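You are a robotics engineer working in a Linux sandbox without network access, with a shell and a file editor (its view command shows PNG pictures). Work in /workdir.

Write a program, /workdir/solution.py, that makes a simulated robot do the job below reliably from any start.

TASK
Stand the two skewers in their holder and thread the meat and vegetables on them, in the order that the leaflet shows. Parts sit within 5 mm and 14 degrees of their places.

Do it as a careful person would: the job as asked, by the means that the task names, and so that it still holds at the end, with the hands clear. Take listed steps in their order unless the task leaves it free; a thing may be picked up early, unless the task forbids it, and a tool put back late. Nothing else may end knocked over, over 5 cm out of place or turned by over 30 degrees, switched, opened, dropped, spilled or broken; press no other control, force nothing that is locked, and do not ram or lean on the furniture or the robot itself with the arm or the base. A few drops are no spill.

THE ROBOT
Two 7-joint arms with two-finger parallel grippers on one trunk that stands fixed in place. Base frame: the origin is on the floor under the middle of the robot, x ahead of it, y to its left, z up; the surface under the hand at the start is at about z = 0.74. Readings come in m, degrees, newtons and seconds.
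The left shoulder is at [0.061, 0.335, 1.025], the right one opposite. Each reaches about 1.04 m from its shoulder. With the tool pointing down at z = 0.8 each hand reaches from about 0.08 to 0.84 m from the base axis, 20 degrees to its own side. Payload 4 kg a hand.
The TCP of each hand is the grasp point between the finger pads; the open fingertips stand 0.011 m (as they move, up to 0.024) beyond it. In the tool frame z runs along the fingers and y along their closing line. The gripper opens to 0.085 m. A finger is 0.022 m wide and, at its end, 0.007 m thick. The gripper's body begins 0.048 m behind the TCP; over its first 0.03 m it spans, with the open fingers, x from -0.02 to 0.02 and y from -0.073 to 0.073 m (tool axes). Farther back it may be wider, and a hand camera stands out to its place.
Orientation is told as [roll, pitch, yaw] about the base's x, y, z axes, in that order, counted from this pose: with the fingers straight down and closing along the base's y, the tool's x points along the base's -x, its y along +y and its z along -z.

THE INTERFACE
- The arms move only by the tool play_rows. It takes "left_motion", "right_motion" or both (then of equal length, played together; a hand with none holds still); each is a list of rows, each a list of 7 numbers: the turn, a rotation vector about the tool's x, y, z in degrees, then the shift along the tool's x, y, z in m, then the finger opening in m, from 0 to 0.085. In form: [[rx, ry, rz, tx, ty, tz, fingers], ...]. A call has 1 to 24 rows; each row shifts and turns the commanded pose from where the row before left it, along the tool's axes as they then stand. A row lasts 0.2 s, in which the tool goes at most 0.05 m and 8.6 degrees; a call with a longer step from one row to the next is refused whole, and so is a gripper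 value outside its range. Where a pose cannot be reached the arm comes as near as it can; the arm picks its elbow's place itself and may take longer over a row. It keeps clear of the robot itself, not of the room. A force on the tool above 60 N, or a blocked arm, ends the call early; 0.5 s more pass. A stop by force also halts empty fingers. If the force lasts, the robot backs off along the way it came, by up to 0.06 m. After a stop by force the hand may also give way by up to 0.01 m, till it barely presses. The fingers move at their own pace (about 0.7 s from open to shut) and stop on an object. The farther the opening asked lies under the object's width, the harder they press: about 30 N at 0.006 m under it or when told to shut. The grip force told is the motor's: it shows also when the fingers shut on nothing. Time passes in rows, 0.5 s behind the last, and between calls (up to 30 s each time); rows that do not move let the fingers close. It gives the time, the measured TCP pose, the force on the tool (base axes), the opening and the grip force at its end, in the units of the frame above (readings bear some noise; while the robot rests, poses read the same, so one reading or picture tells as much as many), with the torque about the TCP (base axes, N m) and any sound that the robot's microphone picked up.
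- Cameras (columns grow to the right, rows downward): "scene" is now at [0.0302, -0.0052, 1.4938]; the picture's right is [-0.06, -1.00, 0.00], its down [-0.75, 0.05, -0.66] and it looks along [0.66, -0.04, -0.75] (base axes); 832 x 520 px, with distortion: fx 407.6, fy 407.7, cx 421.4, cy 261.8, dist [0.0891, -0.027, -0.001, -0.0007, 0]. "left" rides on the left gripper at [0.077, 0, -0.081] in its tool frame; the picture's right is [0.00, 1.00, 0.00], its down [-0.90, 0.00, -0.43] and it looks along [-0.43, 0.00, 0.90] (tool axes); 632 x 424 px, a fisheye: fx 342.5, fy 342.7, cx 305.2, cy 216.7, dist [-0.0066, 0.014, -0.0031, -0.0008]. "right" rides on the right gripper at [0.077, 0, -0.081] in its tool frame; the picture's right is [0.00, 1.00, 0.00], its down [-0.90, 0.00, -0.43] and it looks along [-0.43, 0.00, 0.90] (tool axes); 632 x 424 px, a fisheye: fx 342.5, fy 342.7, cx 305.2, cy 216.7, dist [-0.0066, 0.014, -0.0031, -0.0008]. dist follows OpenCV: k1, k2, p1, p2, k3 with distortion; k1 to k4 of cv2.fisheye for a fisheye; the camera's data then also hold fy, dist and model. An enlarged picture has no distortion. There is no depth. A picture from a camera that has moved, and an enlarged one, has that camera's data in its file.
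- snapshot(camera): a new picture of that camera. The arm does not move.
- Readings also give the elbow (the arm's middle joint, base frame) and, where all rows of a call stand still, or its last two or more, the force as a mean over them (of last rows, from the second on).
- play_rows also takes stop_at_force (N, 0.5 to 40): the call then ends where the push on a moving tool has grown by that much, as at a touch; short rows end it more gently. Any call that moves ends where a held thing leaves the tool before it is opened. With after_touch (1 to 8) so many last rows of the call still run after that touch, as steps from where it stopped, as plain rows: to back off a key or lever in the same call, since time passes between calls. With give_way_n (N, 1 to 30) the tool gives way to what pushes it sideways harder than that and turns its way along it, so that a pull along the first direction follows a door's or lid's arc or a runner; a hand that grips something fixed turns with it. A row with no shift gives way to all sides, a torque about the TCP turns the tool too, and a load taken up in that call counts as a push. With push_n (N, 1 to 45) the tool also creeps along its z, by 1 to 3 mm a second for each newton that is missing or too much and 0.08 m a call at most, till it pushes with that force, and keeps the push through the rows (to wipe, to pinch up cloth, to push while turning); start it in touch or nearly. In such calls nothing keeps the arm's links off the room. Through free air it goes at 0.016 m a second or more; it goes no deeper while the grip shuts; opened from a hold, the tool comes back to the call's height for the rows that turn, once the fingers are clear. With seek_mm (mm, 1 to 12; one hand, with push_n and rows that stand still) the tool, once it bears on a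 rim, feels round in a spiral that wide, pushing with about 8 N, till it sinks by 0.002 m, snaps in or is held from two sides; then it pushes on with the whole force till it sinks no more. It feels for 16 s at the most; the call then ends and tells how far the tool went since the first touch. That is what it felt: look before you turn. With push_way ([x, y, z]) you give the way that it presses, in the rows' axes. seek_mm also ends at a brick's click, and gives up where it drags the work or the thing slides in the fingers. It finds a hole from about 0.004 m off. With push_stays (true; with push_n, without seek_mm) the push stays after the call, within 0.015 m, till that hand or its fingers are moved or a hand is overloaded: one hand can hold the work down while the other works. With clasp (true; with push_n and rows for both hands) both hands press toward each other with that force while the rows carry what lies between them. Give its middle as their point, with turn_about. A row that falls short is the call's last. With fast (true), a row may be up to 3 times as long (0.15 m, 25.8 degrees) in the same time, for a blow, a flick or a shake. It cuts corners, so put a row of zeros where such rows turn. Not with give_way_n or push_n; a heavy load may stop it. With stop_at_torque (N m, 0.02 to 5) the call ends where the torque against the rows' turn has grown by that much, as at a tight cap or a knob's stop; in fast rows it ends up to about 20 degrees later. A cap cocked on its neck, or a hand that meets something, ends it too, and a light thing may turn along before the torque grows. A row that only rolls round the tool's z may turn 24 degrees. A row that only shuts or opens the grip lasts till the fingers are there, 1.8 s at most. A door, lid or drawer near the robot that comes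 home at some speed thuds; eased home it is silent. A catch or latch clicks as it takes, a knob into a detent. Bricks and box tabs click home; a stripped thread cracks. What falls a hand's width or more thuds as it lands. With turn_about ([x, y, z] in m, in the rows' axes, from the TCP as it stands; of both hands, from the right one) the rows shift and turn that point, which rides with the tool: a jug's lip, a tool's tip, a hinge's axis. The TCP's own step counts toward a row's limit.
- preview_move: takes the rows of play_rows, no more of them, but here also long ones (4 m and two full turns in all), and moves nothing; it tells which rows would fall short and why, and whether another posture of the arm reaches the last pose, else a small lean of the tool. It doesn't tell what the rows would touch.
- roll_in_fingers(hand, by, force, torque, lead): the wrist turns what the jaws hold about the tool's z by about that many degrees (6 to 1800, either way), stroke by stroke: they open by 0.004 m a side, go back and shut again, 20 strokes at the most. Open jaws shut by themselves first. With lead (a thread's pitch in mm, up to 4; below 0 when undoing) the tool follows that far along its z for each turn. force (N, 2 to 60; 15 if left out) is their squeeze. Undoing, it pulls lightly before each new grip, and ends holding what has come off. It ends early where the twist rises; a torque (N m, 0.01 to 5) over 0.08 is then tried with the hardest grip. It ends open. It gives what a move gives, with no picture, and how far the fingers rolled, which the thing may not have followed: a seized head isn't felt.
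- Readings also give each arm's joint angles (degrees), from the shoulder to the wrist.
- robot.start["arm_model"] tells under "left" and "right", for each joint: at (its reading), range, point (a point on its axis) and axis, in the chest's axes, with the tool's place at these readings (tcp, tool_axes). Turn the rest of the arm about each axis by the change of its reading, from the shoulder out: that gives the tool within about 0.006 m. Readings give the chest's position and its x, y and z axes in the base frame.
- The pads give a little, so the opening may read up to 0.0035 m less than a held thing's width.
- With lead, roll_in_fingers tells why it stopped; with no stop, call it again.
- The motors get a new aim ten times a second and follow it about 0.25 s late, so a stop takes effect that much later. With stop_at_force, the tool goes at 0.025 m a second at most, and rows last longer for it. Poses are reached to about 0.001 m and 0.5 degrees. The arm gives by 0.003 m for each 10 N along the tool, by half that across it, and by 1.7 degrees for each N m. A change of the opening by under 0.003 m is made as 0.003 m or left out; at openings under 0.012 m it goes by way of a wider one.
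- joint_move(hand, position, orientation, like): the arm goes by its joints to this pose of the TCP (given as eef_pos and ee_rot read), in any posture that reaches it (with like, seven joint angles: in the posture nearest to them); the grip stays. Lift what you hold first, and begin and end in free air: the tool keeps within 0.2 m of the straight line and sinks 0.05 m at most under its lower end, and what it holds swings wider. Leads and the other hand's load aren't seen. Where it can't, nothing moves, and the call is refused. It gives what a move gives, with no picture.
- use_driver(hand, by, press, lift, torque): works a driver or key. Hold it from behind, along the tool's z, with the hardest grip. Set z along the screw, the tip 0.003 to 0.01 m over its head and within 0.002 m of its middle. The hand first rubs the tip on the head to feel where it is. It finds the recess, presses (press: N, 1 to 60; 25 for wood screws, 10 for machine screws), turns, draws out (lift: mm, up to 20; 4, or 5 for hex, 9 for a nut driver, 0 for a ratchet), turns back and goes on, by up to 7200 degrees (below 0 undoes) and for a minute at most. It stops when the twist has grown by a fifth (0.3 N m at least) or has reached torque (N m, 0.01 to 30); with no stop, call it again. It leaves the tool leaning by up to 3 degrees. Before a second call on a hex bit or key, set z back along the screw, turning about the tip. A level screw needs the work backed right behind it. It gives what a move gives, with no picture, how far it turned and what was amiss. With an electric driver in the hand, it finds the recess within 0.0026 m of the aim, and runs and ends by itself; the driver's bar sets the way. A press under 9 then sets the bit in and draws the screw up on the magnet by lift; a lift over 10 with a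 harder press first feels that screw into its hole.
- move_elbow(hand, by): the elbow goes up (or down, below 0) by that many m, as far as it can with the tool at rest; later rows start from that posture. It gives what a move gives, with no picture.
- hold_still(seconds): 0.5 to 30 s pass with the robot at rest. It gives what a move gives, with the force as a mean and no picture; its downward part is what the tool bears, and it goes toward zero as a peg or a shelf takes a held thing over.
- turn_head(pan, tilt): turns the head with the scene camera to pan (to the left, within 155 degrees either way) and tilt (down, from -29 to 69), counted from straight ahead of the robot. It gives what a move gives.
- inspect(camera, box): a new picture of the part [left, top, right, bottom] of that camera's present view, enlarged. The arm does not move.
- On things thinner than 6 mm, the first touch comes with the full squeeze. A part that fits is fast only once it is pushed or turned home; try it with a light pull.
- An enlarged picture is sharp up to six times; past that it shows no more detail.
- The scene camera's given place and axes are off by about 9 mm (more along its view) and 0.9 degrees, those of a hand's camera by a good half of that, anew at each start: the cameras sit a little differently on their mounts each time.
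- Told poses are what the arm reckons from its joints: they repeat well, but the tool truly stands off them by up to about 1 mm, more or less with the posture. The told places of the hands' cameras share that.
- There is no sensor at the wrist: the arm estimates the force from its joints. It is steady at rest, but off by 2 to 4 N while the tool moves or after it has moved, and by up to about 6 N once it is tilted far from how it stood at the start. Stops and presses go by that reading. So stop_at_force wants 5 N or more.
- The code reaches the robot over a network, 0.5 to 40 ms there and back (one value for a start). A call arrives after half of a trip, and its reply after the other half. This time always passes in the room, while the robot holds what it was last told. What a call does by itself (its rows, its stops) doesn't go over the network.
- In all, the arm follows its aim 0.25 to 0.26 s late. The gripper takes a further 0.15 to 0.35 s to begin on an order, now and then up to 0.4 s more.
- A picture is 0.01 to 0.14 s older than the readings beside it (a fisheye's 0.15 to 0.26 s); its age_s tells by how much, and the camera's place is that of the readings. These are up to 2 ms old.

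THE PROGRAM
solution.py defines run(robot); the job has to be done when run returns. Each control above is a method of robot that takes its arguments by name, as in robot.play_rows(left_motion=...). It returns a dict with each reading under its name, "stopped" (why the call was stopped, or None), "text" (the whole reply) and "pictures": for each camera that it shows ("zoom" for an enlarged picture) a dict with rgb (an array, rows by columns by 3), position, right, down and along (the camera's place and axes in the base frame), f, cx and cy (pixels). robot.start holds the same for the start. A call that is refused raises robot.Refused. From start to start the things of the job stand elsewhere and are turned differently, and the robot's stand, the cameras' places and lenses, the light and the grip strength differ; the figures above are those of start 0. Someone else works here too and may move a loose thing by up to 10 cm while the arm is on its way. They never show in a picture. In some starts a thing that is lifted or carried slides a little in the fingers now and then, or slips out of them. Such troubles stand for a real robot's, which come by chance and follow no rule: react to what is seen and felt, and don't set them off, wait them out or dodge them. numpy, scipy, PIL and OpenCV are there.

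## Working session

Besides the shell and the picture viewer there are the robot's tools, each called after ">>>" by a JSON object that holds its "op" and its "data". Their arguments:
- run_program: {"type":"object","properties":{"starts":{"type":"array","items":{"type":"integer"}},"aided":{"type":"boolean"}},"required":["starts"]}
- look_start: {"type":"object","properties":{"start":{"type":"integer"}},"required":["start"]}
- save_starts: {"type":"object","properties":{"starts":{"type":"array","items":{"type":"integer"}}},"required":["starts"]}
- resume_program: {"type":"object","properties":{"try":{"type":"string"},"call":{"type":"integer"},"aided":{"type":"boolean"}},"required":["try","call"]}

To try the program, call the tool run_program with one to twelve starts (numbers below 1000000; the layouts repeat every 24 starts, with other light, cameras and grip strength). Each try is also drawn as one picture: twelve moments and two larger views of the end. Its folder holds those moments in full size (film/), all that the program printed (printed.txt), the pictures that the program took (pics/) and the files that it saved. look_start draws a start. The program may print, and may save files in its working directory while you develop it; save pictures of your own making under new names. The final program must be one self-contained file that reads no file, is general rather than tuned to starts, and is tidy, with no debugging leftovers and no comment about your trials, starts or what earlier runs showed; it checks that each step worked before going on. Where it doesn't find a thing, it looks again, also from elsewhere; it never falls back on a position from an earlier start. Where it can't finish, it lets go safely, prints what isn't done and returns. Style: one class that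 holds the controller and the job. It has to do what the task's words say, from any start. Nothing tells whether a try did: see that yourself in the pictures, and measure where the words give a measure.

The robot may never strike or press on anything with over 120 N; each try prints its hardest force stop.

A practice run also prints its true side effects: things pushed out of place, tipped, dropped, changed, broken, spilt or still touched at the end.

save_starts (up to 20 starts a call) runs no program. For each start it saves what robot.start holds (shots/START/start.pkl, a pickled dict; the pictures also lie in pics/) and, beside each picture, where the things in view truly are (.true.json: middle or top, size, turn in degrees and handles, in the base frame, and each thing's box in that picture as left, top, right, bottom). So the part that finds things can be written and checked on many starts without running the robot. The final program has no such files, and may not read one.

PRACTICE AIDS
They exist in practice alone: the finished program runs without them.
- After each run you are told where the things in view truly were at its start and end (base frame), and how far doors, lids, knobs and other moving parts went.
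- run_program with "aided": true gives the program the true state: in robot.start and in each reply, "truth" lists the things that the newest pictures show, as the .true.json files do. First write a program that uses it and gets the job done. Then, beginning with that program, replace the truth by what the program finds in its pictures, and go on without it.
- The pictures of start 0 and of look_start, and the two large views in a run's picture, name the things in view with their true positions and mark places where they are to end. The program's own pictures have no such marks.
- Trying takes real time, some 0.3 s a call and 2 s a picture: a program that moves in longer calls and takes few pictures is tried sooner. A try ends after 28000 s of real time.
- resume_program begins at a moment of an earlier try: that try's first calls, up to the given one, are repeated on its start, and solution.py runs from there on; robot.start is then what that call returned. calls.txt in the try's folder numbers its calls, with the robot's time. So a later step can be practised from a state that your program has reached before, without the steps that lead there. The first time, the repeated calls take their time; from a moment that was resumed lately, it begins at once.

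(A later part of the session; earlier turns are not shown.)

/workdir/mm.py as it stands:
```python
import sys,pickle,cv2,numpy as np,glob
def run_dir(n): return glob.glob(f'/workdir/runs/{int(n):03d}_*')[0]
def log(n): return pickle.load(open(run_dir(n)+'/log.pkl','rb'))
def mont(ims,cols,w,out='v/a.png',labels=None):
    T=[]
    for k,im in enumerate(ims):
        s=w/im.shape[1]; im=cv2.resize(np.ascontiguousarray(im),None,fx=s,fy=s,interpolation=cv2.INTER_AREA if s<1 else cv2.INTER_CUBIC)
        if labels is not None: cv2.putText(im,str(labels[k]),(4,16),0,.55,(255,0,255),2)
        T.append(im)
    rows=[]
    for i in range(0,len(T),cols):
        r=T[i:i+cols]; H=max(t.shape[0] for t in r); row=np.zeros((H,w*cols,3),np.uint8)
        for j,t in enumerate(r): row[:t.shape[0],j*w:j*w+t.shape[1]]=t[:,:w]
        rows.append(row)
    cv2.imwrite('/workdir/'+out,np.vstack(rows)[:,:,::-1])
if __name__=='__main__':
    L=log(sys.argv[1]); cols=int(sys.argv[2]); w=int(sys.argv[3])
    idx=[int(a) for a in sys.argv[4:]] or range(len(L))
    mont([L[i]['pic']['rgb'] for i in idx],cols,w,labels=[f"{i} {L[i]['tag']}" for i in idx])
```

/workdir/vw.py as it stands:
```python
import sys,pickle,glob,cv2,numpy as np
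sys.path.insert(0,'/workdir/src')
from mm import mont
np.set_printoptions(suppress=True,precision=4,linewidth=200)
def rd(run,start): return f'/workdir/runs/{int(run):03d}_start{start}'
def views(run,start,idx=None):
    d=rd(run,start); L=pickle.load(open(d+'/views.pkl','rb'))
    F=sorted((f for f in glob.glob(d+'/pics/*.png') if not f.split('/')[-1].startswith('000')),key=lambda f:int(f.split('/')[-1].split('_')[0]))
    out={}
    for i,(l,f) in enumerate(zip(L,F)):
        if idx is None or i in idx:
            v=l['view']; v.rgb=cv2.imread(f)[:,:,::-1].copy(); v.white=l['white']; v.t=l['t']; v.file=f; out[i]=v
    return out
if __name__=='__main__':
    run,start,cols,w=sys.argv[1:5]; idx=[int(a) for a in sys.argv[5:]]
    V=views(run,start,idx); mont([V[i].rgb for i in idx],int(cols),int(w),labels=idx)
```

>>> {"op": "run_program", "data": {"starts": [3,4,6,8,11,13,14,15,16,17,18,21], "aided": true}}

```text
start 3: the program ran to its end; ended at 24 s after 17 calls; force stops 0; side effects: none; picture: runs/019_start3/film.png
truly, at the start (base frame, m): beech-handled skewer middle [0.556, -0.103, 0.759], turned 180.0 degrees; beech-handled skewer middle [0.604, -0.103, 0.759], turned -180.0 degrees; lamb cube middle [0.838, 0.275, 0.754], turned 53.0 degrees; onion chunk middle [0.661, -0.305, 0.761], turned -88.0 degrees; lamb cube middle [0.818, -0.052, 0.754], turned 86.0 degrees; pepper chunk middle [0.704, -0.458, 0.762], turned 28.0 degrees; lamb cube middle [0.664, 0.317, 0.766], turned 71.0 degrees; chicken cube middle [0.721, 0.256, 0.765], turned -58.0 degrees; pepper chunk middle [0.757, -0.259, 0.762], turned 92.0 degrees; chicken cube middle [0.742, 0.344, 0.754], turned -63.0 degrees; small tomato middle [0.574, -0.407, 0.766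], turned -158.0 degrees; chicken cube middle [0.542, 0.259, 0.765], turned -52.0 degrees; white prep board middle [0.645, 0.214, 0.746], turned -96.0 degrees; blue prep board middle [0.693, -0.358, 0.746], turned -84.0 degrees
truly, at the end (base frame, m): beech-handled skewer middle [0.556, -0.103, 0.759], turned 180.0 degrees; beech-handled skewer middle [0.604, -0.103, 0.759], turned -180.0 degrees; lamb cube middle [0.838, 0.275, 0.754], turned 53.0 degrees; onion chunk middle [0.661, -0.305, 0.761], turned -88.0 degrees; lamb cube middle [0.818, -0.052, 0.754], turned 86.0 degrees; pepper chunk middle [0.704, -0.458, 0.762], turned 28.0 degrees; lamb cube middle [0.664, 0.317, 0.766], turned 71.0 degrees; chicken cube middle [0.721, 0.256, 0.765], turned -58.0 degrees; pepper chunk middle [0.757, -0.259, 0.762], turned 92.0 degrees; chicken cube middle [0.742, 0.344, 0.754], turned -63.0 degrees; small tomato middle [0.641, -0.361, 0.766], turned -149.0 degrees; chicken cube middle [0.542, 0.259, 0.765], turned -52.0 degrees; blue prep board middle [0.693, -0.358, 0.746], turned -84.0 degrees; white prep board middle [0.645, 0.214, 0.746], turned -96.0 degrees
strength 24.6 u 4 ['30.1/0.1', '30.1/0.1', '30.1/0.1', '30.1/0.0', '30.1/0.1', '30.1/0.0'] [{'name': 'small tomato', 'centre': [0.641, -0.361, 0.766], 'size': [0.035, 0.035, 0.029], 'yaw': -149.0, 'tilt': 0, 'foot_top_z': [0.752, 0.781]}]

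start 4: the program ran to its end; ended at 26 s after 17 calls; force stops 0; side effects: none; picture: runs/019_start4/film.png
truly, at the start (base frame, m): beech-handled skewer middle [0.556, -0.103, 0.759], turned 180.0 degrees; beech-handled skewer middle [0.604, -0.103, 0.759], turned -180.0 degrees; lamb cube middle [0.669, -0.13, 0.757], turned -49.0 degrees; onion chunk middle [0.636, -0.51, 0.754], turned 106.0 degrees; lamb cube middle [0.628, 0.256, 0.766], turned 10.0 degrees; pepper chunk middle [0.744, -0.137, 0.756], turned -159.0 degrees; lamb cube middle [0.807, -0.132, 0.754], turned 76.0 degrees; chicken cube middle [0.667, 0.337, 0.765], turned 1.0 degrees; pepper chunk middle [0.701, -0.333, 0.762], turned 52.0 degrees; chicken cube middle [0.746, 0.083, 0.755], turned 11.0 degrees; small tomato middle [0.733, -0.407, 0.766], turned -123.0 degrees; chicken cube middle [0.7, 0.213, 0.765], turned 47.0 degrees; blue prep board middle [0.667, -0.378, 0.746], turned -104.0 degrees; white prep board middle [0.66, 0.219, 0.746], turned -81.0 degrees
truly, at the end (base frame, m): beech-handled skewer middle [0.556, -0.103, 0.759], turned 180.0 degrees; beech-handled skewer middle [0.604, -0.103, 0.759], turned -180.0 degrees; lamb cube middle [0.669, -0.13, 0.757], turned -49.0 degrees; onion chunk middle [0.636, -0.51, 0.754], turned 106.0 degrees; lamb cube middle [0.628, 0.256, 0.766], turned 10.0 degrees; pepper chunk middle [0.744, -0.137, 0.756], turned -159.0 degrees; lamb cube middle [0.807, -0.132, 0.754], turned 76.0 degrees; chicken cube middle [0.667, 0.337, 0.765], turned 1.0 degrees; pepper chunk middle [0.701, -0.333, 0.762], turned 52.0 degrees; chicken cube middle [0.746, 0.083, 0.755], turned 11.0 degrees; small tomato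 middle [0.733, -0.407, 0.766], turned -123.0 degrees; chicken cube middle [0.7, 0.213, 0.765], turned 47.0 degrees; blue prep board middle [0.667, -0.378, 0.746], turned -104.0 degrees; skewer leaflet middle [0.973, -0.123, 0.873], turned -85.0 degrees; white prep board middle [0.66, 0.219, 0.746], turned -81.0 degrees
strength 22.8 u 5 ['32.4/9.4', '32.4/9.1', '32.4/9.6', '32.4/9.2', '32.4/8.9', '32.4/9.3'] [{'name': 'small tomato', 'centre': [0.733, -0.407, 0.766], 'size': [0.035, 0.035, 0.029], 'yaw': -123.0, 'tilt': 0, 'foot_top_z': [0.752, 0.781]}]

start 6: the program crashed; ended at 16 s after 7 calls; force stops 0; side effects: none; picture: runs/019_start6/film.png
truly, at the start (base frame, m): beech-handled skewer middle [0.556, -0.103, 0.759], turned 180.0 degrees; beech-handled skewer middle [0.604, -0.103, 0.759], turned -180.0 degrees; lamb cube middle [0.516, 0.114, 0.766], turned -150.0 degrees; onion chunk middle [0.692, -0.322, 0.761], turned -13.0 degrees; lamb cube middle [0.714, 0.244, 0.766], turned 108.0 degrees; pepper chunk middle [0.551, -0.41, 0.752], turned -138.0 degrees; lamb cube middle [0.656, 0.195, 0.766], turned 164.0 degrees; chicken cube middle [0.751, -0.064, 0.76], turned -34.0 degrees; pepper chunk middle [0.81, -0.239, 0.75], turned -13.0 degrees; chicken cube middle [0.639, 0.123, 0.765], turned -78.0 degrees; small tomato middle [0.782, -0.544, 0.766], turned 161.0 degrees; chicken cube middle [0.688, -0.075, 0.76], turned 118.0 degrees; white prep board middle [0.636, 0.197, 0.746], turned -92.0 degrees; blue prep board middle [0.691, -0.44, 0.746], turned -94.0 degrees
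truly, at the end (base frame, m): beech-handled skewer middle [0.556, -0.103, 0.759], turned 180.0 degrees; beech-handled skewer middle [0.604, -0.103, 0.759], turned -180.0 degrees; lamb cube middle [0.516, 0.114, 0.766], turned -150.0 degrees; onion chunk middle [0.692, -0.322, 0.761], turned -13.0 degrees; lamb cube middle [0.714, 0.244, 0.766], turned 108.0 degrees; pepper chunk middle [0.551, -0.41, 0.752], turned -138.0 degrees; lamb cube middle [0.656, 0.195, 0.766], turned 164.0 degrees; chicken cube middle [0.751, -0.064, 0.76], turned -34.0 degrees; pepper chunk middle [0.81, -0.239, 0.75], turned -13.0 degrees; chicken cube middle [0.639, 0.123, 0.765], turned -78.0 degrees; small tomato middle [0.782, -0.544, 0.766], turned 161.0 degrees; chicken cube middle [0.688, -0.075, 0.76], turned 118.0 degrees; blue prep board middle [0.691, -0.44, 0.746], turned -94.0 degrees; white prep board middle [0.636, 0.197, 0.746], turned -92.0 degrees
Traceback (most recent call last):
  File "solution.py", line 1613, in run
    c.move('right', [shifted(pose, UP * .12), shifted(pose, UP * .04)]); c.move('right', [pose], touch=9)
    ~~~~~~^^^^^^^^^^^^^^^^^^^^^^^^^^^^^^^^^^^^^^^^^^^^^^^^^^^^^^^^^^^^^
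  File "solution.py", line 475, in move
    raise RuntimeError('the %s arm fell short: %s' % (hand, stopped or 'out of reach'))
RuntimeError: the right arm fell short: out of reach

start 8: the program ran to its end; ended at 25 s after 17 calls; force stops 0; side effects: none; picture: runs/019_start8/film.png
truly, at the start (base frame, m): beech-handled skewer middle [0.556, -0.103, 0.759], turned 180.0 degrees; beech-handled skewer middle [0.604, -0.103, 0.759], turned -180.0 degrees; lamb cube middle [0.695, 0.266, 0.766], turned 129.0 degrees; onion chunk middle [0.774, -0.048, 0.751], turned 101.0 degrees; lamb cube middle [0.801, 0.06, 0.766], turned 178.0 degrees; pepper chunk middle [0.66, -0.274, 0.762], turned 59.0 degrees; lamb cube middle [0.658, 0.023, 0.754], turned 178.0 degrees; chicken cube middle [0.729, 0.349, 0.754], turned -87.0 degrees; pepper chunk middle [0.622, -0.505, 0.762], turned -26.0 degrees; chicken cube middle [0.589, 0.084, 0.765], turned 14.0 degrees; small tomato middle [0.753, -0.463, 0.766], turned -77.0 degrees; chicken cube middle [0.625, 0.269, 0.765], turned -164.0 degrees; white prep board middle [0.696, 0.174, 0.746], turned -90.0 degrees; blue prep board middle [0.658, -0.39, 0.746], turned -83.0 degrees
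truly, at the end (base frame, m): beech-handled skewer middle [0.556, -0.103, 0.759], turned 180.0 degrees; beech-handled skewer middle [0.604, -0.103, 0.759], turned -180.0 degrees; lamb cube middle [0.695, 0.266, 0.766], turned 129.0 degrees; onion chunk middle [0.774, -0.048, 0.751], turned 101.0 degrees; lamb cube middle [0.801, 0.06, 0.766], turned 178.0 degrees; pepper chunk middle [0.66, -0.274, 0.762], turned 59.0 degrees; lamb cube middle [0.658, 0.023, 0.754], turned 178.0 degrees; chicken cube middle [0.729, 0.349, 0.754], turned -87.0 degrees; pepper chunk middle [0.622, -0.505, 0.762], turned -26.0 degrees; chicken cube middle [0.589, 0.084, 0.765], turned 14.0 degrees; small tomato middle [0.753, -0.463, 0.766], turned -77.0 degrees; chicken cube middle [0.625, 0.269, 0.765], turned -164.0 degrees; blue prep board middle [0.658, -0.39, 0.746], turned -83.0 degrees; white prep board middle [0.696, 0.174, 0.746], turned -90.0 degrees; skewer leaflet middle [0.961, -0.116, 0.873], turned -93.0 degrees
strength 22.4 u 7 ['32.0/12.0', '32.0/11.8', '32.0/12.0', '32.0/12.3', '32.0/11.6', '32.0/12.4'] [{'name': 'small tomato', 'centre': [0.753, -0.463, 0.766], 'size': [0.035, 0.035, 0.029], 'yaw': -77.0, 'tilt': 0, 'foot_top_z': [0.752, 0.781]}]

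start 11: the program ran to its end; ended at 23 s after 16 calls; force stops 0; side effects: none; picture: runs/019_start11/film.png
truly, at the start (base frame, m): beech-handled skewer middle [0.556, -0.103, 0.759], turned 180.0 degrees; beech-handled skewer middle [0.604, -0.103, 0.759], turned -180.0 degrees; lamb cube middle [0.559, 0.137, 0.766], turned 79.0 degrees; onion chunk middle [0.645, -0.338, 0.761], turned -94.0 degrees; lamb cube middle [0.502, 0.121, 0.759], turned -143.0 degrees; pepper chunk middle [0.53, -0.378, 0.75], turned 147.0 degrees; lamb cube middle [0.705, 0.285, 0.766], turned 70.0 degrees; chicken cube middle [0.783, -0.049, 0.754], turned -107.0 degrees; pepper chunk middle [0.777, -0.171, 0.75], turned 146.0 degrees; chicken cube middle [0.779, 0.281, 0.765], turned 175.0 degrees; small tomato middle [0.67, -0.491, 0.766], turned -170.0 degrees; chicken cube middle [0.62, 0.194, 0.765], turned -48.0 degrees; white prep board middle [0.661, 0.226, 0.746], turned -102.0 degrees
truly, at the end (base frame, m): beech-handled skewer middle [0.556, -0.103, 0.759], turned 180.0 degrees; beech-handled skewer middle [0.604, -0.103, 0.759], turned -180.0 degrees; lamb cube middle [0.559, 0.137, 0.766], turned 79.0 degrees; onion chunk middle [0.645, -0.338, 0.761], turned -94.0 degrees; lamb cube middle [0.502, 0.121, 0.759], turned -143.0 degrees; pepper chunk middle [0.53, -0.378, 0.75], turned 147.0 degrees; lamb cube middle [0.705, 0.285, 0.766], turned 70.0 degrees; chicken cube middle [0.783, -0.049, 0.754], turned -107.0 degrees; pepper chunk middle [0.777, -0.171, 0.75], turned 146.0 degrees; chicken cube middle [0.779, 0.281, 0.765], turned 175.0 degrees; small tomato middle [0.67, -0.491, 0.766], turned -170.0 degrees; chicken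 cube middle [0.62, 0.194, 0.765], turned -48.0 degrees; blue prep board middle [0.688, -0.373, 0.746], turned -91.0 degrees; white prep board middle [0.661, 0.226, 0.746], turned -102.0 degrees
strength 23.3 u 8 ['30.8/18.0', '30.8/17.4', '30.8/17.5', '30.8/17.3', '30.8/17.2', '30.8/17.6'] [{'name': 'small tomato', 'centre': [0.67, -0.491, 0.766], 'size': [0.035, 0.035, 0.029], 'yaw': -170.0, 'tilt': 0, 'foot_top_z': [0.752, 0.781]}]

start 13: the program ran to its end; ended at 26 s after 17 calls; force stops 0; side effects: none; picture: runs/019_start13/film.png
truly, at the start (base frame, m): beech-handled skewer middle [0.556, -0.103, 0.759], turned 180.0 degrees; beech-handled skewer middle [0.604, -0.103, 0.759], turned -180.0 degrees; lamb cube middle [0.788, 0.05, 0.758], turned -152.0 degrees; onion chunk middle [0.519, -0.288, 0.749], turned 168.0 degrees; lamb cube middle [0.764, 0.121, 0.766], turned -11.0 degrees; pepper chunk middle [0.758, -0.482, 0.762], turned 139.0 degrees; lamb cube middle [0.694, 0.089, 0.766], turned 46.0 degrees; chicken cube middle [0.53, 0.213, 0.754], turned -148.0 degrees; pepper chunk middle [0.611, -0.257, 0.752], turned 28.0 degrees; chicken cube middle [0.732, -0.128, 0.76], turned 116.0 degrees; small tomato middle [0.753, -0.397, 0.766], turned -51.0 degrees; chicken cube middle [0.843, 0.259, 0.754], turned 139.0 degrees; white prep board middle [0.685, 0.19, 0.746], turned -90.0 degrees; blue prep board middle [0.672, -0.391, 0.746], turned -87.0 degrees
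truly, at the end (base frame, m): beech-handled skewer middle [0.556, -0.103, 0.759], turned 180.0 degrees; beech-handled skewer middle [0.604, -0.103, 0.759], turned -180.0 degrees; lamb cube middle [0.788, 0.05, 0.758], turned -152.0 degrees; onion chunk middle [0.519, -0.288, 0.749], turned 168.0 degrees; lamb cube middle [0.764, 0.121, 0.766], turned -11.0 degrees; pepper chunk middle [0.758, -0.482, 0.762], turned 139.0 degrees; lamb cube middle [0.694, 0.089, 0.766], turned 46.0 degrees; chicken cube middle [0.53, 0.213, 0.754], turned -148.0 degrees; pepper chunk middle [0.611, -0.257, 0.752], turned 28.0 degrees; chicken cube middle [0.732, -0.128, 0.76], turned 116.0 degrees; small tomato middle [0.753, -0.397, 0.766], turned -52.0 degrees; chicken cube middle [0.843, 0.259, 0.754], turned 139.0 degrees; blue prep board middle [0.672, -0.391, 0.746], turned -87.0 degrees; white prep board middle [0.685, 0.19, 0.746], turned -90.0 degrees; skewer leaflet middle [0.975, -0.024, 0.873], turned -105.0 degrees
strength 21.8 u 9 ['31.1/16.8', '31.1/16.0', '31.1/16.2', '31.1/16.2', '31.1/16.1', '31.1/15.8'] [{'name': 'small tomato', 'centre': [0.753, -0.397, 0.766], 'size': [0.035, 0.035, 0.029], 'yaw': -52.0, 'tilt': 0, 'foot_top_z': [0.752, 0.781]}]

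start 14: the program ran to its end; ended at 26 s after 17 calls; force stops 0; side effects: none; picture: runs/019_start14/film.png
truly, at the start (base frame, m): beech-handled skewer middle [0.556, -0.103, 0.759], turned 180.0 degrees; beech-handled skewer middle [0.604, -0.103, 0.759], turned -180.0 degrees; lamb cube middle [0.673, 0.232, 0.766], turned 111.0 degrees; onion chunk middle [0.712, -0.436, 0.761], turned 154.0 degrees; lamb cube middle [0.7, 0.358, 0.754], turned 68.0 degrees; pepper chunk middle [0.594, -0.269, 0.75], turned -142.0 degrees; lamb cube middle [0.695, 0.134, 0.766], turned 132.0 degrees; chicken cube middle [0.801, 0.299, 0.765], turned -172.0 degrees; pepper chunk middle [0.753, -0.072, 0.756], turned -121.0 degrees; chicken cube middle [0.58, 0.232, 0.765], turned 135.0 degrees; small tomato middle [0.712, -0.505, 0.766], turned 122.0 degrees; chicken cube middle [0.616, 0.293, 0.765], turned -126.0 degrees; white prep board middle [0.69, 0.216, 0.746], turned -96.0 degrees; blue prep board middle [0.684, -0.422, 0.746], turned -98.0 degrees
truly, at the end (base frame, m): beech-handled skewer middle [0.556, -0.103, 0.759], turned 180.0 degrees; beech-handled skewer middle [0.604, -0.103, 0.759], turned -180.0 degrees; lamb cube middle [0.673, 0.232, 0.766], turned 111.0 degrees; onion chunk middle [0.712, -0.436, 0.761], turned 154.0 degrees; lamb cube middle [0.7, 0.358, 0.754], turned 68.0 degrees; pepper chunk middle [0.594, -0.269, 0.75], turned -142.0 degrees; lamb cube middle [0.695, 0.134, 0.766], turned 132.0 degrees; chicken cube middle [0.801, 0.299, 0.765], turned -172.0 degrees; pepper chunk middle [0.753, -0.072, 0.756], turned -121.0 degrees; chicken cube middle [0.58, 0.232, 0.765], turned 135.0 degrees; small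 tomato middle [0.712, -0.505, 0.766], turned 122.0 degrees; chicken cube middle [0.616, 0.293, 0.765], turned -126.0 degrees; blue prep board middle [0.684, -0.422, 0.746], turned -98.0 degrees; white prep board middle [0.69, 0.216, 0.746], turned -96.0 degrees
strength 35.2 u 10 ['29.1/19.1', '29.1/19.0', '29.1/19.1', '29.1/19.4', '29.1/19.4', '29.1/19.4'] [{'name': 'small tomato', 'centre': [0.712, -0.505, 0.766], 'size': [0.035, 0.035, 0.029], 'yaw': 122.0, 'tilt': 0, 'foot_top_z': [0.752, 0.781]}]

start 15: the program ran to its end; ended at 25 s after 17 calls; force stops 0; side effects: none; picture: runs/019_start15/film.png
truly, at the start (base frame, m): beech-handled skewer middle [0.556, -0.053, 0.759], turned 180.0 degrees; beech-handled skewer middle [0.604, -0.053, 0.759], turned -180.0 degrees; lamb cube middle [0.639, 0.177, 0.766], turned 35.0 degrees; onion chunk middle [0.739, -0.03, 0.755], turned -111.0 degrees; lamb cube middle [0.687, 0.273, 0.766], turned 88.0 degrees; pepper chunk middle [0.501, -0.219, 0.75], turned -97.0 degrees; lamb cube middle [0.693, 0.405, 0.754], turned 69.0 degrees; chicken cube middle [0.574, 0.096, 0.754], turned -91.0 degrees; pepper chunk middle [0.787, -0.385, 0.762], turned 84.0 degrees; chicken cube middle [0.753, 0.302, 0.765], turned 160.0 degrees; small tomato middle [0.599, -0.426, 0.766], turned 21.0 degrees; chicken cube middle [0.719, 0.045, 0.76], turned -124.0 degrees; white prep board middle [0.649, 0.227, 0.746], turned -97.0 degrees; blue prep board middle [0.701, -0.364, 0.746], turned -88.0 degrees
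truly, at the end (base frame, m): beech-handled skewer middle [0.556, -0.053, 0.759], turned 180.0 degrees; beech-handled skewer middle [0.604, -0.053, 0.759], turned -180.0 degrees; lamb cube middle [0.639, 0.177, 0.766], turned 35.0 degrees; onion chunk middle [0.739, -0.03, 0.755], turned -111.0 degrees; lamb cube middle [0.687, 0.273, 0.766], turned 88.0 degrees; pepper chunk middle [0.501, -0.219, 0.75], turned -97.0 degrees; lamb cube middle [0.693, 0.405, 0.754], turned 69.0 degrees; chicken cube middle [0.574, 0.096, 0.754], turned -91.0 degrees; pepper chunk middle [0.787, -0.385, 0.762], turned 84.0 degrees; chicken cube middle [0.753, 0.302, 0.765], turned 160.0 degrees; small tomato middle [0.599, -0.426, 0.766], turned 21.0 degrees; chicken cube middle [0.719, 0.045, 0.76], turned -124.0 degrees; blue prep board middle [0.701, -0.364, 0.746], turned -88.0 degrees; white prep board middle [0.649, 0.227, 0.746], turned -97.0 degrees
strength 21.8 u 12 ['28.8/18.8', '29.2/16.3', '29.2/15.6', '29.2/15.6', '29.2/16.0', '29.2/15.8'] [{'name': 'small tomato', 'centre': [0.599, -0.426, 0.766], 'size': [0.035, 0.035, 0.029], 'yaw': 21.0, 'tilt': 0, 'foot_top_z': [0.752, 0.781]}]

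start 16: the program ran to its end; ended at 23 s after 16 calls; force stops 0; side effects: sk tomato0 broken; picture: runs/019_start16/film.png
truly, at the start (base frame, m): beech-handled skewer middle [0.556, -0.103, 0.759], turned 180.0 degrees; beech-handled skewer middle [0.604, -0.103, 0.759], turned -180.0 degrees; lamb cube middle [0.837, 0.246, 0.754], turned -49.0 degrees; onion chunk middle [0.816, -0.105, 0.749], turned 170.0 degrees; lamb cube middle [0.653, 0.147, 0.766], turned 159.0 degrees; pepper chunk middle [0.759, -0.458, 0.762], turned -92.0 degrees; lamb cube middle [0.51, 0.089, 0.754], turned 28.0 degrees; chicken cube middle [0.588, 0.078, 0.754], turned -65.0 degrees; pepper chunk middle [0.672, -0.303, 0.762], turned -106.0 degrees; chicken cube middle [0.566, 0.298, 0.765], turned 173.0 degrees; small tomato middle [0.674, -0.516, 0.766], turned -109.0 degrees; chicken cube middle [0.742, 0.148, 0.765], turned 116.0 degrees; white prep board middle [0.649, 0.223, 0.746], turned -88.0 degrees
truly, at the end (base frame, m): beech-handled skewer middle [0.556, -0.103, 0.759], turned 180.0 degrees; beech-handled skewer middle [0.604, -0.103, 0.759], turned -180.0 degrees; lamb cube middle [0.837, 0.246, 0.754], turned -49.0 degrees; onion chunk middle [0.816, -0.105, 0.749], turned 170.0 degrees; lamb cube middle [0.653, 0.147, 0.766], turned 159.0 degrees; pepper chunk middle [0.759, -0.458, 0.762], turned -92.0 degrees; lamb cube middle [0.51, 0.089, 0.754], turned 28.0 degrees; chicken cube middle [0.588, 0.078, 0.754], turned -65.0 degrees; pepper chunk middle [0.672, -0.303, 0.762], turned -106.0 degrees; chicken cube middle [0.566, 0.298, 0.765], turned 173.0 degrees; small tomato middle [0.674, -0.516, 0.766], turned -109.0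 degrees; chicken cube middle [0.742, 0.148, 0.765], turned 116.0 degrees; blue prep board middle [0.672, -0.414, 0.746], turned -102.0 degrees; white prep board middle [0.649, 0.223, 0.746], turned -88.0 degrees
strength 24.5 u 34 ['15.3/45.0', '15.3/44.7', '15.3/44.7', '15.3/44.8', '15.3/45.2', '15.3/44.6'] [{'name': 'small tomato', 'centre': [0.674, -0.516, 0.766], 'size': [0.035, 0.035, 0.029], 'yaw': -109.0, 'tilt': 1, 'foot_top_z': [0.752, 0.781]}]

start 17: the program ran to its end; ended at 25 s after 17 calls; force stops 0; side effects: none; picture: runs/019_start17/film.png
truly, at the start (base frame, m): beech-handled skewer middle [0.556, -0.203, 0.759], turned 180.0 degrees; beech-handled skewer middle [0.604, -0.203, 0.759], turned -180.0 degrees; lamb cube middle [0.65, 0.229, 0.754], turned -132.0 degrees; onion chunk middle [0.675, -0.544, 0.761], turned -77.0 degrees; lamb cube middle [0.734, 0.237, 0.754], turned -112.0 degrees; pepper chunk middle [0.78, -0.492, 0.762], turned -139.0 degrees; lamb cube middle [0.634, -0.055, 0.757], turned -138.0 degrees; chicken cube middle [0.676, -0.059, 0.755], turned 10.0 degrees; pepper chunk middle [0.772, -0.39, 0.75], turned -163.0 degrees; chicken cube middle [0.744, -0.184, 0.76], turned 24.0 degrees; small tomato middle [0.59, -0.585, 0.766], turned 136.0 degrees; chicken cube middle [0.501, 0.1, 0.753], turned 3.0 degrees; blue prep board middle [0.678, -0.51, 0.746], turned -106.0 degrees; white prep board middle [0.685, 0.09, 0.746], turned -90.0 degrees
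truly, at the end (base frame, m): beech-handled skewer middle [0.556, -0.203, 0.759], turned 180.0 degrees; beech-handled skewer middle [0.604, -0.203, 0.759], turned -180.0 degrees; lamb cube middle [0.65, 0.229, 0.754], turned -132.0 degrees; onion chunk middle [0.675, -0.544, 0.761], turned -77.0 degrees; lamb cube middle [0.734, 0.237, 0.754], turned -112.0 degrees; pepper chunk middle [0.78, -0.492, 0.762], turned -139.0 degrees; lamb cube middle [0.634, -0.055, 0.757], turned -138.0 degrees; chicken cube middle [0.676, -0.059, 0.755], turned 10.0 degrees; pepper chunk middle [0.772, -0.39, 0.75], turned -163.0 degrees; chicken cube middle [0.744, -0.184, 0.76], turned 24.0 degrees; small tomato middle [0.59, -0.585, 0.766], turned 136.0 degrees; chicken cube middle [0.501, 0.1, 0.753], turned 3.0 degrees; blue prep board middle [0.678, -0.51, 0.746], turned -106.0 degrees; white prep board middle [0.685, 0.09, 0.746], turned -90.0 degrees
strength 20.2 u 2 ['33.6/2.5', '33.6/2.8', '33.6/2.3', '33.6/2.9', '33.6/2.8', '33.6/2.3'] [{'name': 'small tomato', 'centre': [0.59, -0.585, 0.766], 'size': [0.035, 0.035, 0.029], 'yaw': 136.0, 'tilt': 0, 'foot_top_z': [0.752, 0.781]}]

start 18: the program crashed; ended at 15 s after 7 calls; force stops 0; side effects: none; picture: runs/019_start18/film.png
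truly, at the start (base frame, m): beech-handled skewer middle [0.556, -0.053, 0.759], turned 180.0 degrees; beech-handled skewer middle [0.604, -0.053, 0.759], turned -180.0 degrees; lamb cube middle [0.51, 0.195, 0.754], turned 162.0 degrees; onion chunk middle [0.537, -0.327, 0.749], turned -167.0 degrees; lamb cube middle [0.749, 0.027, 0.76], turned -33.0 degrees; pepper chunk middle [0.624, -0.346, 0.762], turned -115.0 degrees; lamb cube middle [0.774, 0.387, 0.766], turned 120.0 degrees; chicken cube middle [0.731, 0.135, 0.754], turned 87.0 degrees; pepper chunk middle [0.704, -0.491, 0.762], turned -54.0 degrees; chicken cube middle [0.524, 0.299, 0.755], turned 103.0 degrees; small tomato middle [0.805, -0.41, 0.766], turned -9.0 degrees; chicken cube middle [0.693, 0.34, 0.765], turned -59.0 degrees; blue prep board middle [0.697, -0.388, 0.746], turned -92.0 degrees; white prep board middle [0.686, 0.272, 0.746], turned -87.0 degrees
truly, at the end (base frame, m): beech-handled skewer middle [0.556, -0.053, 0.759], turned 180.0 degrees; beech-handled skewer middle [0.604, -0.053, 0.759], turned -180.0 degrees; lamb cube middle [0.51, 0.195, 0.754], turned 162.0 degrees; onion chunk middle [0.537, -0.327, 0.749], turned -167.0 degrees; lamb cube middle [0.749, 0.027, 0.76], turned -33.0 degrees; pepper chunk middle [0.624, -0.346, 0.762], turned -115.0 degrees; lamb cube middle [0.774, 0.387, 0.766], turned 120.0 degrees; chicken cube middle [0.731, 0.135, 0.754], turned 87.0 degrees; pepper chunk middle [0.704, -0.491, 0.762], turned -54.0 degrees; chicken cube middle [0.524, 0.299, 0.755], turned 103.0 degrees; small tomato middle [0.805, -0.41, 0.766], turned -9.0 degrees; chicken cube middle [0.693, 0.34, 0.765], turned -59.0 degrees; blue prep board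 middle [0.697, -0.388, 0.746], turned -92.0 degrees; white prep board middle [0.686, 0.272, 0.746], turned -87.0 degrees
Traceback (most recent call last):
  File "solution.py", line 1613, in run
    c.move('right', [shifted(pose, UP * .12), shifted(pose, UP * .04)]); c.move('right', [pose], touch=9)
    ~~~~~~^^^^^^^^^^^^^^^^^^^^^^^^^^^^^^^^^^^^^^^^^^^^^^^^^^^^^^^^^^^^^
  File "solution.py", line 475, in move
    raise RuntimeError('the %s arm fell short: %s' % (hand, stopped or 'out of reach'))
RuntimeError: the right arm fell short: out of reach

start 21: the program ran to its end; ended at 24 s after 17 calls; force stops 0; side effects: none; picture: runs/019_start21/film.png
truly, at the start (base frame, m): beech-handled skewer middle [0.556, -0.103, 0.759], turned 180.0 degrees; beech-handled skewer middle [0.604, -0.103, 0.759], turned -180.0 degrees; lamb cube middle [0.687, 0.185, 0.766], turned -154.0 degrees; onion chunk middle [0.506, -0.326, 0.749], turned -35.0 degrees; lamb cube middle [0.626, 0.037, 0.757], turned -120.0 degrees; pepper chunk middle [0.586, -0.277, 0.75], turned 61.0 degrees; lamb cube middle [0.62, 0.155, 0.766], turned -49.0 degrees; chicken cube middle [0.673, 0.082, 0.765], turned 16.0 degrees; pepper chunk middle [0.731, -0.076, 0.756], turned -154.0 degrees; chicken cube middle [0.62, 0.34, 0.754], turned -41.0 degrees; small tomato middle [0.682, -0.338, 0.766], turned 111.0 degrees; chicken cube middle [0.709, -0.01, 0.76], turned 78.0 degrees; white prep board middle [0.661, 0.2, 0.746], turned -80.0 degrees
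truly, at the end (base frame, m): beech-handled skewer middle [0.556, -0.103, 0.759], turned 180.0 degrees; beech-handled skewer middle [0.604, -0.103, 0.759], turned -180.0 degrees; lamb cube middle [0.687, 0.185, 0.766], turned -154.0 degrees; onion chunk middle [0.506, -0.326, 0.749], turned -35.0 degrees; lamb cube middle [0.626, 0.037, 0.757], turned -120.0 degrees; pepper chunk middle [0.586, -0.277, 0.75], turned 61.0 degrees; lamb cube middle [0.62, 0.155, 0.766], turned -49.0 degrees; chicken cube middle [0.673, 0.082, 0.765], turned 16.0 degrees; pepper chunk middle [0.731, -0.076, 0.756], turned -154.0 degrees; chicken cube middle [0.62, 0.34, 0.754], turned -41.0 degrees; small tomato middle [0.681, -0.337, 0.766], turned 111.0 degrees; chicken cube middle [0.709, -0.01, 0.76], turned 78.0 degrees; blue prep board middle [0.692, -0.411, 0.746], turned -86.0 degrees; white prep board middle [0.661, 0.2, 0.746], turned -80.0 degrees; skewer leaflet middle [0.947, -0.188, 0.873], turned -88.0 degrees
strength 23.4 u 5 ['32.4/9.6', '32.4/9.9', '32.4/9.8', '32.4/9.8', '32.4/9.7', '32.4/9.9'] [{'name': 'small tomato', 'centre': [0.681, -0.337, 0.766], 'size': [0.035, 0.035, 0.029], 'yaw': 111.0, 'tilt': 0, 'foot_top_z': [0.752, 0.781]}]
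```

```bash
cd /workdir && cat tb.sh; ./tb.sh 018 23 9 3 170; ./tb.sh 018 22 9 3 170
```

```text
#!/bin/bash
# tb.sh run start [before] : context of troubles
grep -v "   pic\|   elbow" runs/$(printf %03d $1)_start$2/out.txt | grep -B${3:-8} -A${4:-0} "TROUBLE" | sed 's/ err \[[^]]*\] q \[[^]]*\] ey [-0-9.]*//; s/; the commanded pose.*//' | cut -c1-${5:-190}./tb.sh: line 3: printf: 018: invalid octal number
grep: runs/001_start23/out.txt: No such file or directory
./tb.sh: line 3: printf: 018: invalid octal number
grep: runs/001_start22/out.txt: No such file or directory
```

```bash
cd /workdir && ./tb.sh 18 23 9 1 150; echo; echo =====; ./tb.sh 18 22 8 1 150
```

```text
   fingers l (0.0394) 0.0399 0.1
   mv 496 l 6 [626.5 95.1 981.0|160 0 33] g 39.9 0.0 
   mv 498 l 2 [612.3 16.5 958.1|154 0 37] g 39.9 0.0 
   mv 499 l 2 [598.1 -62.0 935.1|147 0 41] g 39.9 0.2 
   mv 500 l 2 [583.9 -140.6 912.2|140 0 45] g 39.9 0.2 
   mv 502 l 2 [569.7 -219.1 889.2|134 0 49] g 39.9 0.0 
   mv 503 l 2 [555.5 -297.7 866.3|127 0 52] g 39.9 0.1 
   mv 504 l 2 [541.2 -376.2 843.4|121 0 56] g 39.9 0.0 
   mv 506 l 2 [527.0 -454.8 820.4|114 0 60] g 39.9 0.0 
TROUBLE the onion is not where it was
506/726 > recover
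--
   mv 580 l 22 [584.6 -89.6 812.4|85 0 60] g 39.9 0.1 
   strayed
   mv 581 l 1 [584.6 -89.6 812.4|85 0 60] g 39.9 0.0 
   mv 584 l 1 [585.0 -88.6 767.4|85 0 60] g 39.9 0.0 
   fingers l (0.0274) 0.03 5.3
   fingers l (0.0274) 0.03 5.0
   slot [0.3 0.5 11.5] change [-0.1 -0.0 -0.2] TRUE [0.584, -0.1, 0.752] err [0.2 0.5 1.0] yaw 85.0 tilt 1
   !! ['stopped in row 4 (left hand): the held thing left the tool
   fingers l (0.0274) 0.0264 0.1
TROUBLE what the left hand carried slipped out
588/839 > recover
--
   fingers r (0.0412) 0.0411 0.1
   mv 662 r 17 [650.1 -340.4 822.7|289 -0 0] g 41.1 0.0 
   mv 665 r 1 [651.8 -340.1 777.7|289 -0 0] g 41.1 0.1 
   fingers r (0.0292) 0.0315 4.5
   fingers r (0.0292) 0.0315 4.8
   mv 669 r 1 [651.8 -340.1 822.7|289 -0 0] g 31.5 6.0 
669/937 > put right [590.2 -240.0 766.9|70 0 0]
   !! ['stopped in row 18 (right hand): the held thing left the tool
   fingers r (0.0292) 0.0297 0.0
TROUBLE what the right hand carried slipped out
674/942 > recover
--
   fingers r (0.0398) 0.0405 0.1
   mv 697 r 14 [609.9 -296.3 822.8|271 0 0] g 40.5 0.1 
   mv 700 r 1 [611.2 -296.0 777.8|271 0 0] g 40.5 0.1 
   fingers r (0.0278) 0.0297 5.2
   fingers r (0.0278) 0.0297 5.6
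   mv 703 r 1 [611.2 -296.0 822.8|271 0 0] g 29.7 6.0 
703/977 > put right [590.2 -240.0 767.0|160 0 0]
   !! ['stopped in row 9 (right hand): the held thing left the tool
   fingers r (0.0278) 0.0285 0.0
TROUBLE what the right hand carried slipped out
706/980 > recover

=====
   fingers r (0.0240) 0.0246 0.1
   mv 320 r 19 [603.2 -88.5 821.9|90 0 -20] g 24.6 0.1 
   stripe 2.485 [0.3 0.0 0.0]
   mv 323 r 1 [603.2 -88.5 776.9|90 0 -20] g 24.6 0.0 
   fingers r (0) 0.0059 42.5
   mv 325 r 1 [603.2 -88.5 821.9|90 0 -20] g 5.9 42.1 
   !! ['stopped in row 4 (right hand): the held thing left the tool
   fingers r (0) 0.0 32.7
TROUBLE what the right hand carried slipped out
327/460 > recover
--
  540 -> {hand=right socket=right pose=[606.3 -88.0 776.3|93 0 -20] way=[941.2 0.0 -338.0]}
   fingers r (0.0240) 0.0242 0.2
   mv 393 r 18 [606.3 -88.0 821.3|93 0 -20] g 24.2 0.1 
   stripe 2.374 [-0.0 0.0 0.0]
   mv 395 r 1 [606.3 -88.0 776.3|93 0 -20] g 24.2 0.0 
   fingers r (0) 0.0059 42.2
   !! ['heard: thud', 'stopped in row 4 (right hand): the held thing left the tool
   fingers r (0) 0.0 34.3
TROUBLE what the right hand carried slipped out
399/552 > recover
--
   fingers r (0.0850) 0.085 0.0
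   mv 408 r 12 [662.7 -83.7 913.6|207 0 3] g 85.0 0.0 
   mv 410 r 3 [574.2 -75.9 852.3|207 8 21] g 85.0 0.0 
   mv 411 r 1 [544.7 -73.4 831.4|207 11 27] g 85.0 0.0 
   strayed
   mv 412 r 1 [544.7 -73.4 831.4|207 11 27] g 85.0 0.0 
   stripe 2.235 [0.6 -0.1 -0.2]
   stripe 0.372 [-4.6 0.1 -1.8]
TROUBLE the blade is not where it was
412/569 > recover
--
   mv 851 l 3 [747.4 273.3 824.9|176 0 15] g 39.4 0.0 
   mv 854 l 1 [746.8 272.7 779.9|176 0 15] g 39.4 0.1 
   fingers l (0.0274) 0.0296 7.3
   fingers l (0.0274) 0.0296 7.3
   mv 857 l 1 [746.8 272.7 824.9|176 0 15] g 29.6 7.8 
857/1130 > put left [591.4 -97.0 773.1|70 0 15]
   !! ['stopped in row 7 (left hand): the held thing left the tool
   fingers l (0.0274) 0.0273 0.0
TROUBLE what the left hand carried slipped out
859/1133 > recover
--
   {kind=pepper centre=[501.7 -424.2 750.0] flat=True tilt=0 yaw=43} TRUE [0.502, -0.425, 0.75] err [-0.3 0.8 0.0] yaw 43.0 tilt 0
988/1287 > plan_move {kind=pepper centre=[501.7 -424.2 750.0] flat=True tilt=0 yaw=43} left
  1289 -> ({hand=right pose=[497.4 -421.5 765.6|328 0 0] width=0.0324 hold=0.0060 put_tilt=0.0000 cost=2.8750}, [606.8 115.4 778.8|70 0 0])
988/1289 > take {kind=pepper centre=[501.7 -424.2 750.0] flat=True tilt=0 yaw=43} {hand=right pose=[497.4 -421.5 765.6|328 0 0] width=0.0324 hold=0.00
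   fingers r (0.0414) 0.0413 0.0
   mv 997 r 24 [497.4 -421.5 810.6|328 0 0] g 41.3 0.1 
   !! ['stopped in row 3 (right hand): the force on the tool changed by as much as was asked
   mv 999 r 1 [499.8 -421.6 765.6|328 0 0] g 41.3 0.1 STOP
TROUBLE the fingers met something on their way to the pepper
999/1301 > recover
```

```bash
cd /workdir && ./tb.sh 18 16 7 0 200 | head -20; ./tb.sh 18 1 7 0 200 | head -12; cat t6.py; sed -n 790,828p src/core.py
```

```text
   mv 80 r 10 [715.3 -181.1 872.9|192 -0 29] g 85.3 0.1 
   mv 81 r 2 [724.3 -110.9 837.4|195 -0 31] g 85.3 0.1 
   mv 82 r 2 [733.3 -40.7 801.9|197 0 32] g 85.3 0.1 
   mv 84 r 5 [739.0 -187.4 880.5|197 -25 18] g 85.3 0.1 
   {kind=onion centre=[815.6 -105.3 749.5] flat=False tilt=1 yaw=-10} TRUE [0.816, -0.105, 0.749] err [-0.4 -0.3 0.5] yaw 170.0 tilt 0
84/136 > plan_move {kind=onion centre=[815.6 -105.3 749.5] flat=False tilt=1 yaw=-10} left
  137 -> None
TROUBLE there is no way to move the onion
--
   mv 92 r 10 [714.8 -181.4 872.7|192 -0 30] g 85.3 0.2 
   mv 93 r 2 [723.8 -111.7 837.1|195 -0 31] g 85.3 0.1 
   mv 95 r 2 [732.8 -41.9 801.6|197 0 33] g 85.3 0.0 
   mv 97 r 5 [741.3 -187.9 881.4|197 -25 17] g 85.3 0.1 
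   {kind=onion centre=[815.6 -105.2 749.9] flat=False tilt=1 yaw=170} TRUE [0.816, -0.105, 0.749] err [-0.4 -0.2 0.9] yaw 170.0 tilt 0
97/156 > plan_move {kind=onion centre=[815.6 -105.2 749.9] flat=False tilt=1 yaw=170} left
  157 -> None
TROUBLE there is no way to move the onion
--
   la[653 148] la[839 246] la[512  90] ch[590  78] ch[744 149] ch[568 300] pe[ 760 -458] pe[ 672 -303] on[ 805 -104] to[ 676 -519] ({middle=[558.4 -18.6 758.0] way=[-5.1 -1000.0 0.0]}, {middle=[606.1 
101/165 > examine {kind=onion centre=[805.3 -103.5 749.0]}
133/210 > examine {kind=chicken centre=[806.5 91.1 753.5]}
   fingers l (0.0850) 0.0852 0.1
   mv 137 l 7 [745.2 184.7 900.0|162 25 18] g 85.2 0.1 
   mv 141 l 12 [720.9 76.6 841.3|162 -25 18] g 85.2 0.1 
   {kind=chicken centre=[814.5 90.9 753.5] flat=True tilt=0 yaw=75} TRUE [0.815, 0.091, 0.754] err [-0.5 -0.1 -0.5] yaw 75.0 tilt 0
141/223 > plan_move {kind=chicken centre=[814.5 90.9 753.5] flat=True tilt=0 yaw=75} right
  224 -> None
TROUBLE there is no way to move the chicken
--
   mv 147 l 5 [734.8 254.9 908.0|169 -0 31] g 85.2 0.0 
   mv 148 l 2 [760.7 204.8 850.7|164 -0 35] g 85.2 0.0 
   mv 149 l 1 [773.7 179.8 822.1|162 0 37] g 85.2 0.0 
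from vw import *
from fake import *
import sys
run,start=int(sys.argv[1]),int(sys.argv[2]); idx=[int(a) for a in sys.argv[3:]]
V=views(run,start,idx)
f,c=cook(start%24)
st=pickle.load(open(rd(run,start)+'/states.pkl','rb')); d=pickle.loads(st[1]); c.holder=d['holder']; c.whites=d['whites']
S=[V[i] for i in idx]; tb=c.chart(S); c.find_pieces(S,tb); print([(p.kind[:2],np.round(p.centre[:2]*1e3)) for p in c.pieces])
low=c.plan_view(S,C.TABLE)
pal=np.zeros((256,3),np.uint8); pal[:11]=[(200,200,200),(230,200,150),(60,90,200),(150,110,80),(110,70,40),(240,180,100),(255,230,0),(170,50,70),(255,60,0),(0,160,0),(190,120,220)]
im=np.clip((c.heights()-.738)*6000,0,255).astype(np.uint8)
flat=np.max([C.sample(v,v.rgb,C.lifted(C.MAP,C.TABLE)) for v in S],0)
out=np.vstack([flat[::-1,::-1],pal[low][::-1,::-1],np.dstack([im,im,np.maximum(im,tb*100)]).astype(np.uint8)[::-1,::-1]])
cv2.imwrite('v/a.png',out[:,:,::-1])
        self.ground = np.full(MAP.shape[:2], TABLE, np.float32)
        for colour in ('plain', 'blue'):
            for outline in blobs(opened(coloured(low, colour) & coloured(high, colour) & free, 7)):
                if cv2.contourArea(outline) * CELL ** 2 > .02 and places(outline)[:, 0].max() < self.holder[0] + .2:
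                    self.ground[filled(low.shape, cv2.boxPoints(cv2.minAreaRect(outline))) > 0] = BOARD
        for outline in blobs(opened(closed(coloured(low, 'rest', 'handle'), 4) & free, 8))[:1]:
            corners = places(cv2.boxPoints(cv2.minAreaRect(outline)))
            long, short = sorted((corners[1] - corners[0], corners[2] - corners[1]), key=np.linalg.norm)[::-1]
            if np.linalg.norm(long) > .15:
                self.ground[footprint(corners)] = REST
                for end in (1, -1):
                    bar = [corners.mean(0) + unit(long) * end * a + short * b for a in (.057, .084) for b in (-.5, .5)]
                    self.ground[footprint(bar)] = BARS
        self.ground[plate] = PLATE
        for side in SIDE.values():
            self.ground[footprint(self.on_holder((0, side * SOCKET_OFFSET)), .0115)] = RIM
        behind = (MAP[..., 0] > self.holder[0] + .08) & (self.ground == TABLE) & (
            np.abs(MAP[..., 1] - self.holder[1]) < .55)
        for outline in blobs(opened(closed(coloured(low, 'plain') & behind, 14), 7))[:1]:
            foot = places(outline)
            self.ground[footprint(np.vstack([foot, foot + (.3, 0)]), .002)] = TABLE + .275
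        self.pieces, self.skewers = [], []
        return table & (self.ground < TABLE + .1)

    def find_pieces(self, views, table):
        """Adds the loose pieces that the views show to those already known."""
        z = TABLE + .02
        chart = self.plan_view(views, z)
        eye = views[0].place

        def seen_at(points):
            return np.array([at_height(eye, point - eye, z) for point in points])

        weight = table.astype(np.float32)
        for hand in self.standing:
            weight[footprint(seen_at(lifted(np.tile(self.sockets[hand], (2, 1)), 0) + np.outer(
                [RIM, self.stack_top(hand)], UP)), .026)] = 0
        for kind in FOOD:
            mask = coloured(chart, kind) * weight
```

```bash
cd /workdir && cat vw.py | head -30; grep -A6 "> survey" runs/018_start16/out.txt | grep pic | head -2;  grep -B0 -A30 "> survey" runs/018_start1/out.txt | grep "pic.*scene" | head -2
```

```text
import sys,pickle,glob,cv2,numpy as np
sys.path.insert(0,'/workdir/src')
from mm import mont
np.set_printoptions(suppress=True,precision=4,linewidth=200)
def rd(run,start): return f'/workdir/runs/{int(run):03d}_start{start}'
def views(run,start,idx=None):
    d=rd(run,start); L=pickle.load(open(d+'/views.pkl','rb'))
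    F=sorted((f for f in glob.glob(d+'/pics/*.png') if not f.split('/')[-1].startswith('000')),key=lambda f:int(f.split('/')[-1].split('_')[0]))
    out={}
    for i,(l,f) in enumerate(zip(L,F)):
        if idx is None or i in idx:
            v=l['view']; v.rgb=cv2.imread(f)[:,:,::-1].copy(); v.white=l['white']; v.t=l['t']; v.file=f; out[i]=v
    return out
if __name__=='__main__':
    run,start,cols,w=sys.argv[1:5]; idx=[int(a) for a in sys.argv[5:]]
    V=views(run,start,idx); mont([V[i].rgb for i in idx],int(cols),int(w),labels=idx)
   pic 19 scene (518, 832)
   pic 20 scene (518, 832)
   pic 19 scene (518, 832)
   pic 20 scene (518, 832)
```

```bash
cd /workdir && python3 t6.py 18 16 19 20 && cp v/a.png v/b.png && python3 t6.py 18 1 19 20 && python3 -c "
import cv2,numpy as np
a,b=cv2.imread('v/b.png'),cv2.imread('v/a.png'); cv2.imwrite('v/a.png',np.hstack([a[:,200:800],b[:,150:750]]))"
```

```text
[('la', array([653., 148.])), ('la', array([839., 246.])), ('la', array([512.,  90.])), ('ch', array([589.,  78.])), ('ch', array([744., 149.])), ('ch', array([568., 300.])), ('pe', array([ 760., -458.])), ('pe', array([ 672., -303.])), ('on', array([ 805., -103.])), ('to', array([ 676., -520.]))]
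[('la', array([693., 247.])), ('la', array([749., 183.])), ('la', array([673., -35.])), ('ch', array([632., 104.])), ('ch', array([684., 395.])), ('ch', array([808.,  91.])), ('pe', array([ 777., -341.])), ('pe', array([ 602., -255.])), ('on', array([ 506., -186.])), ('to', array([759., -94.]))]
```

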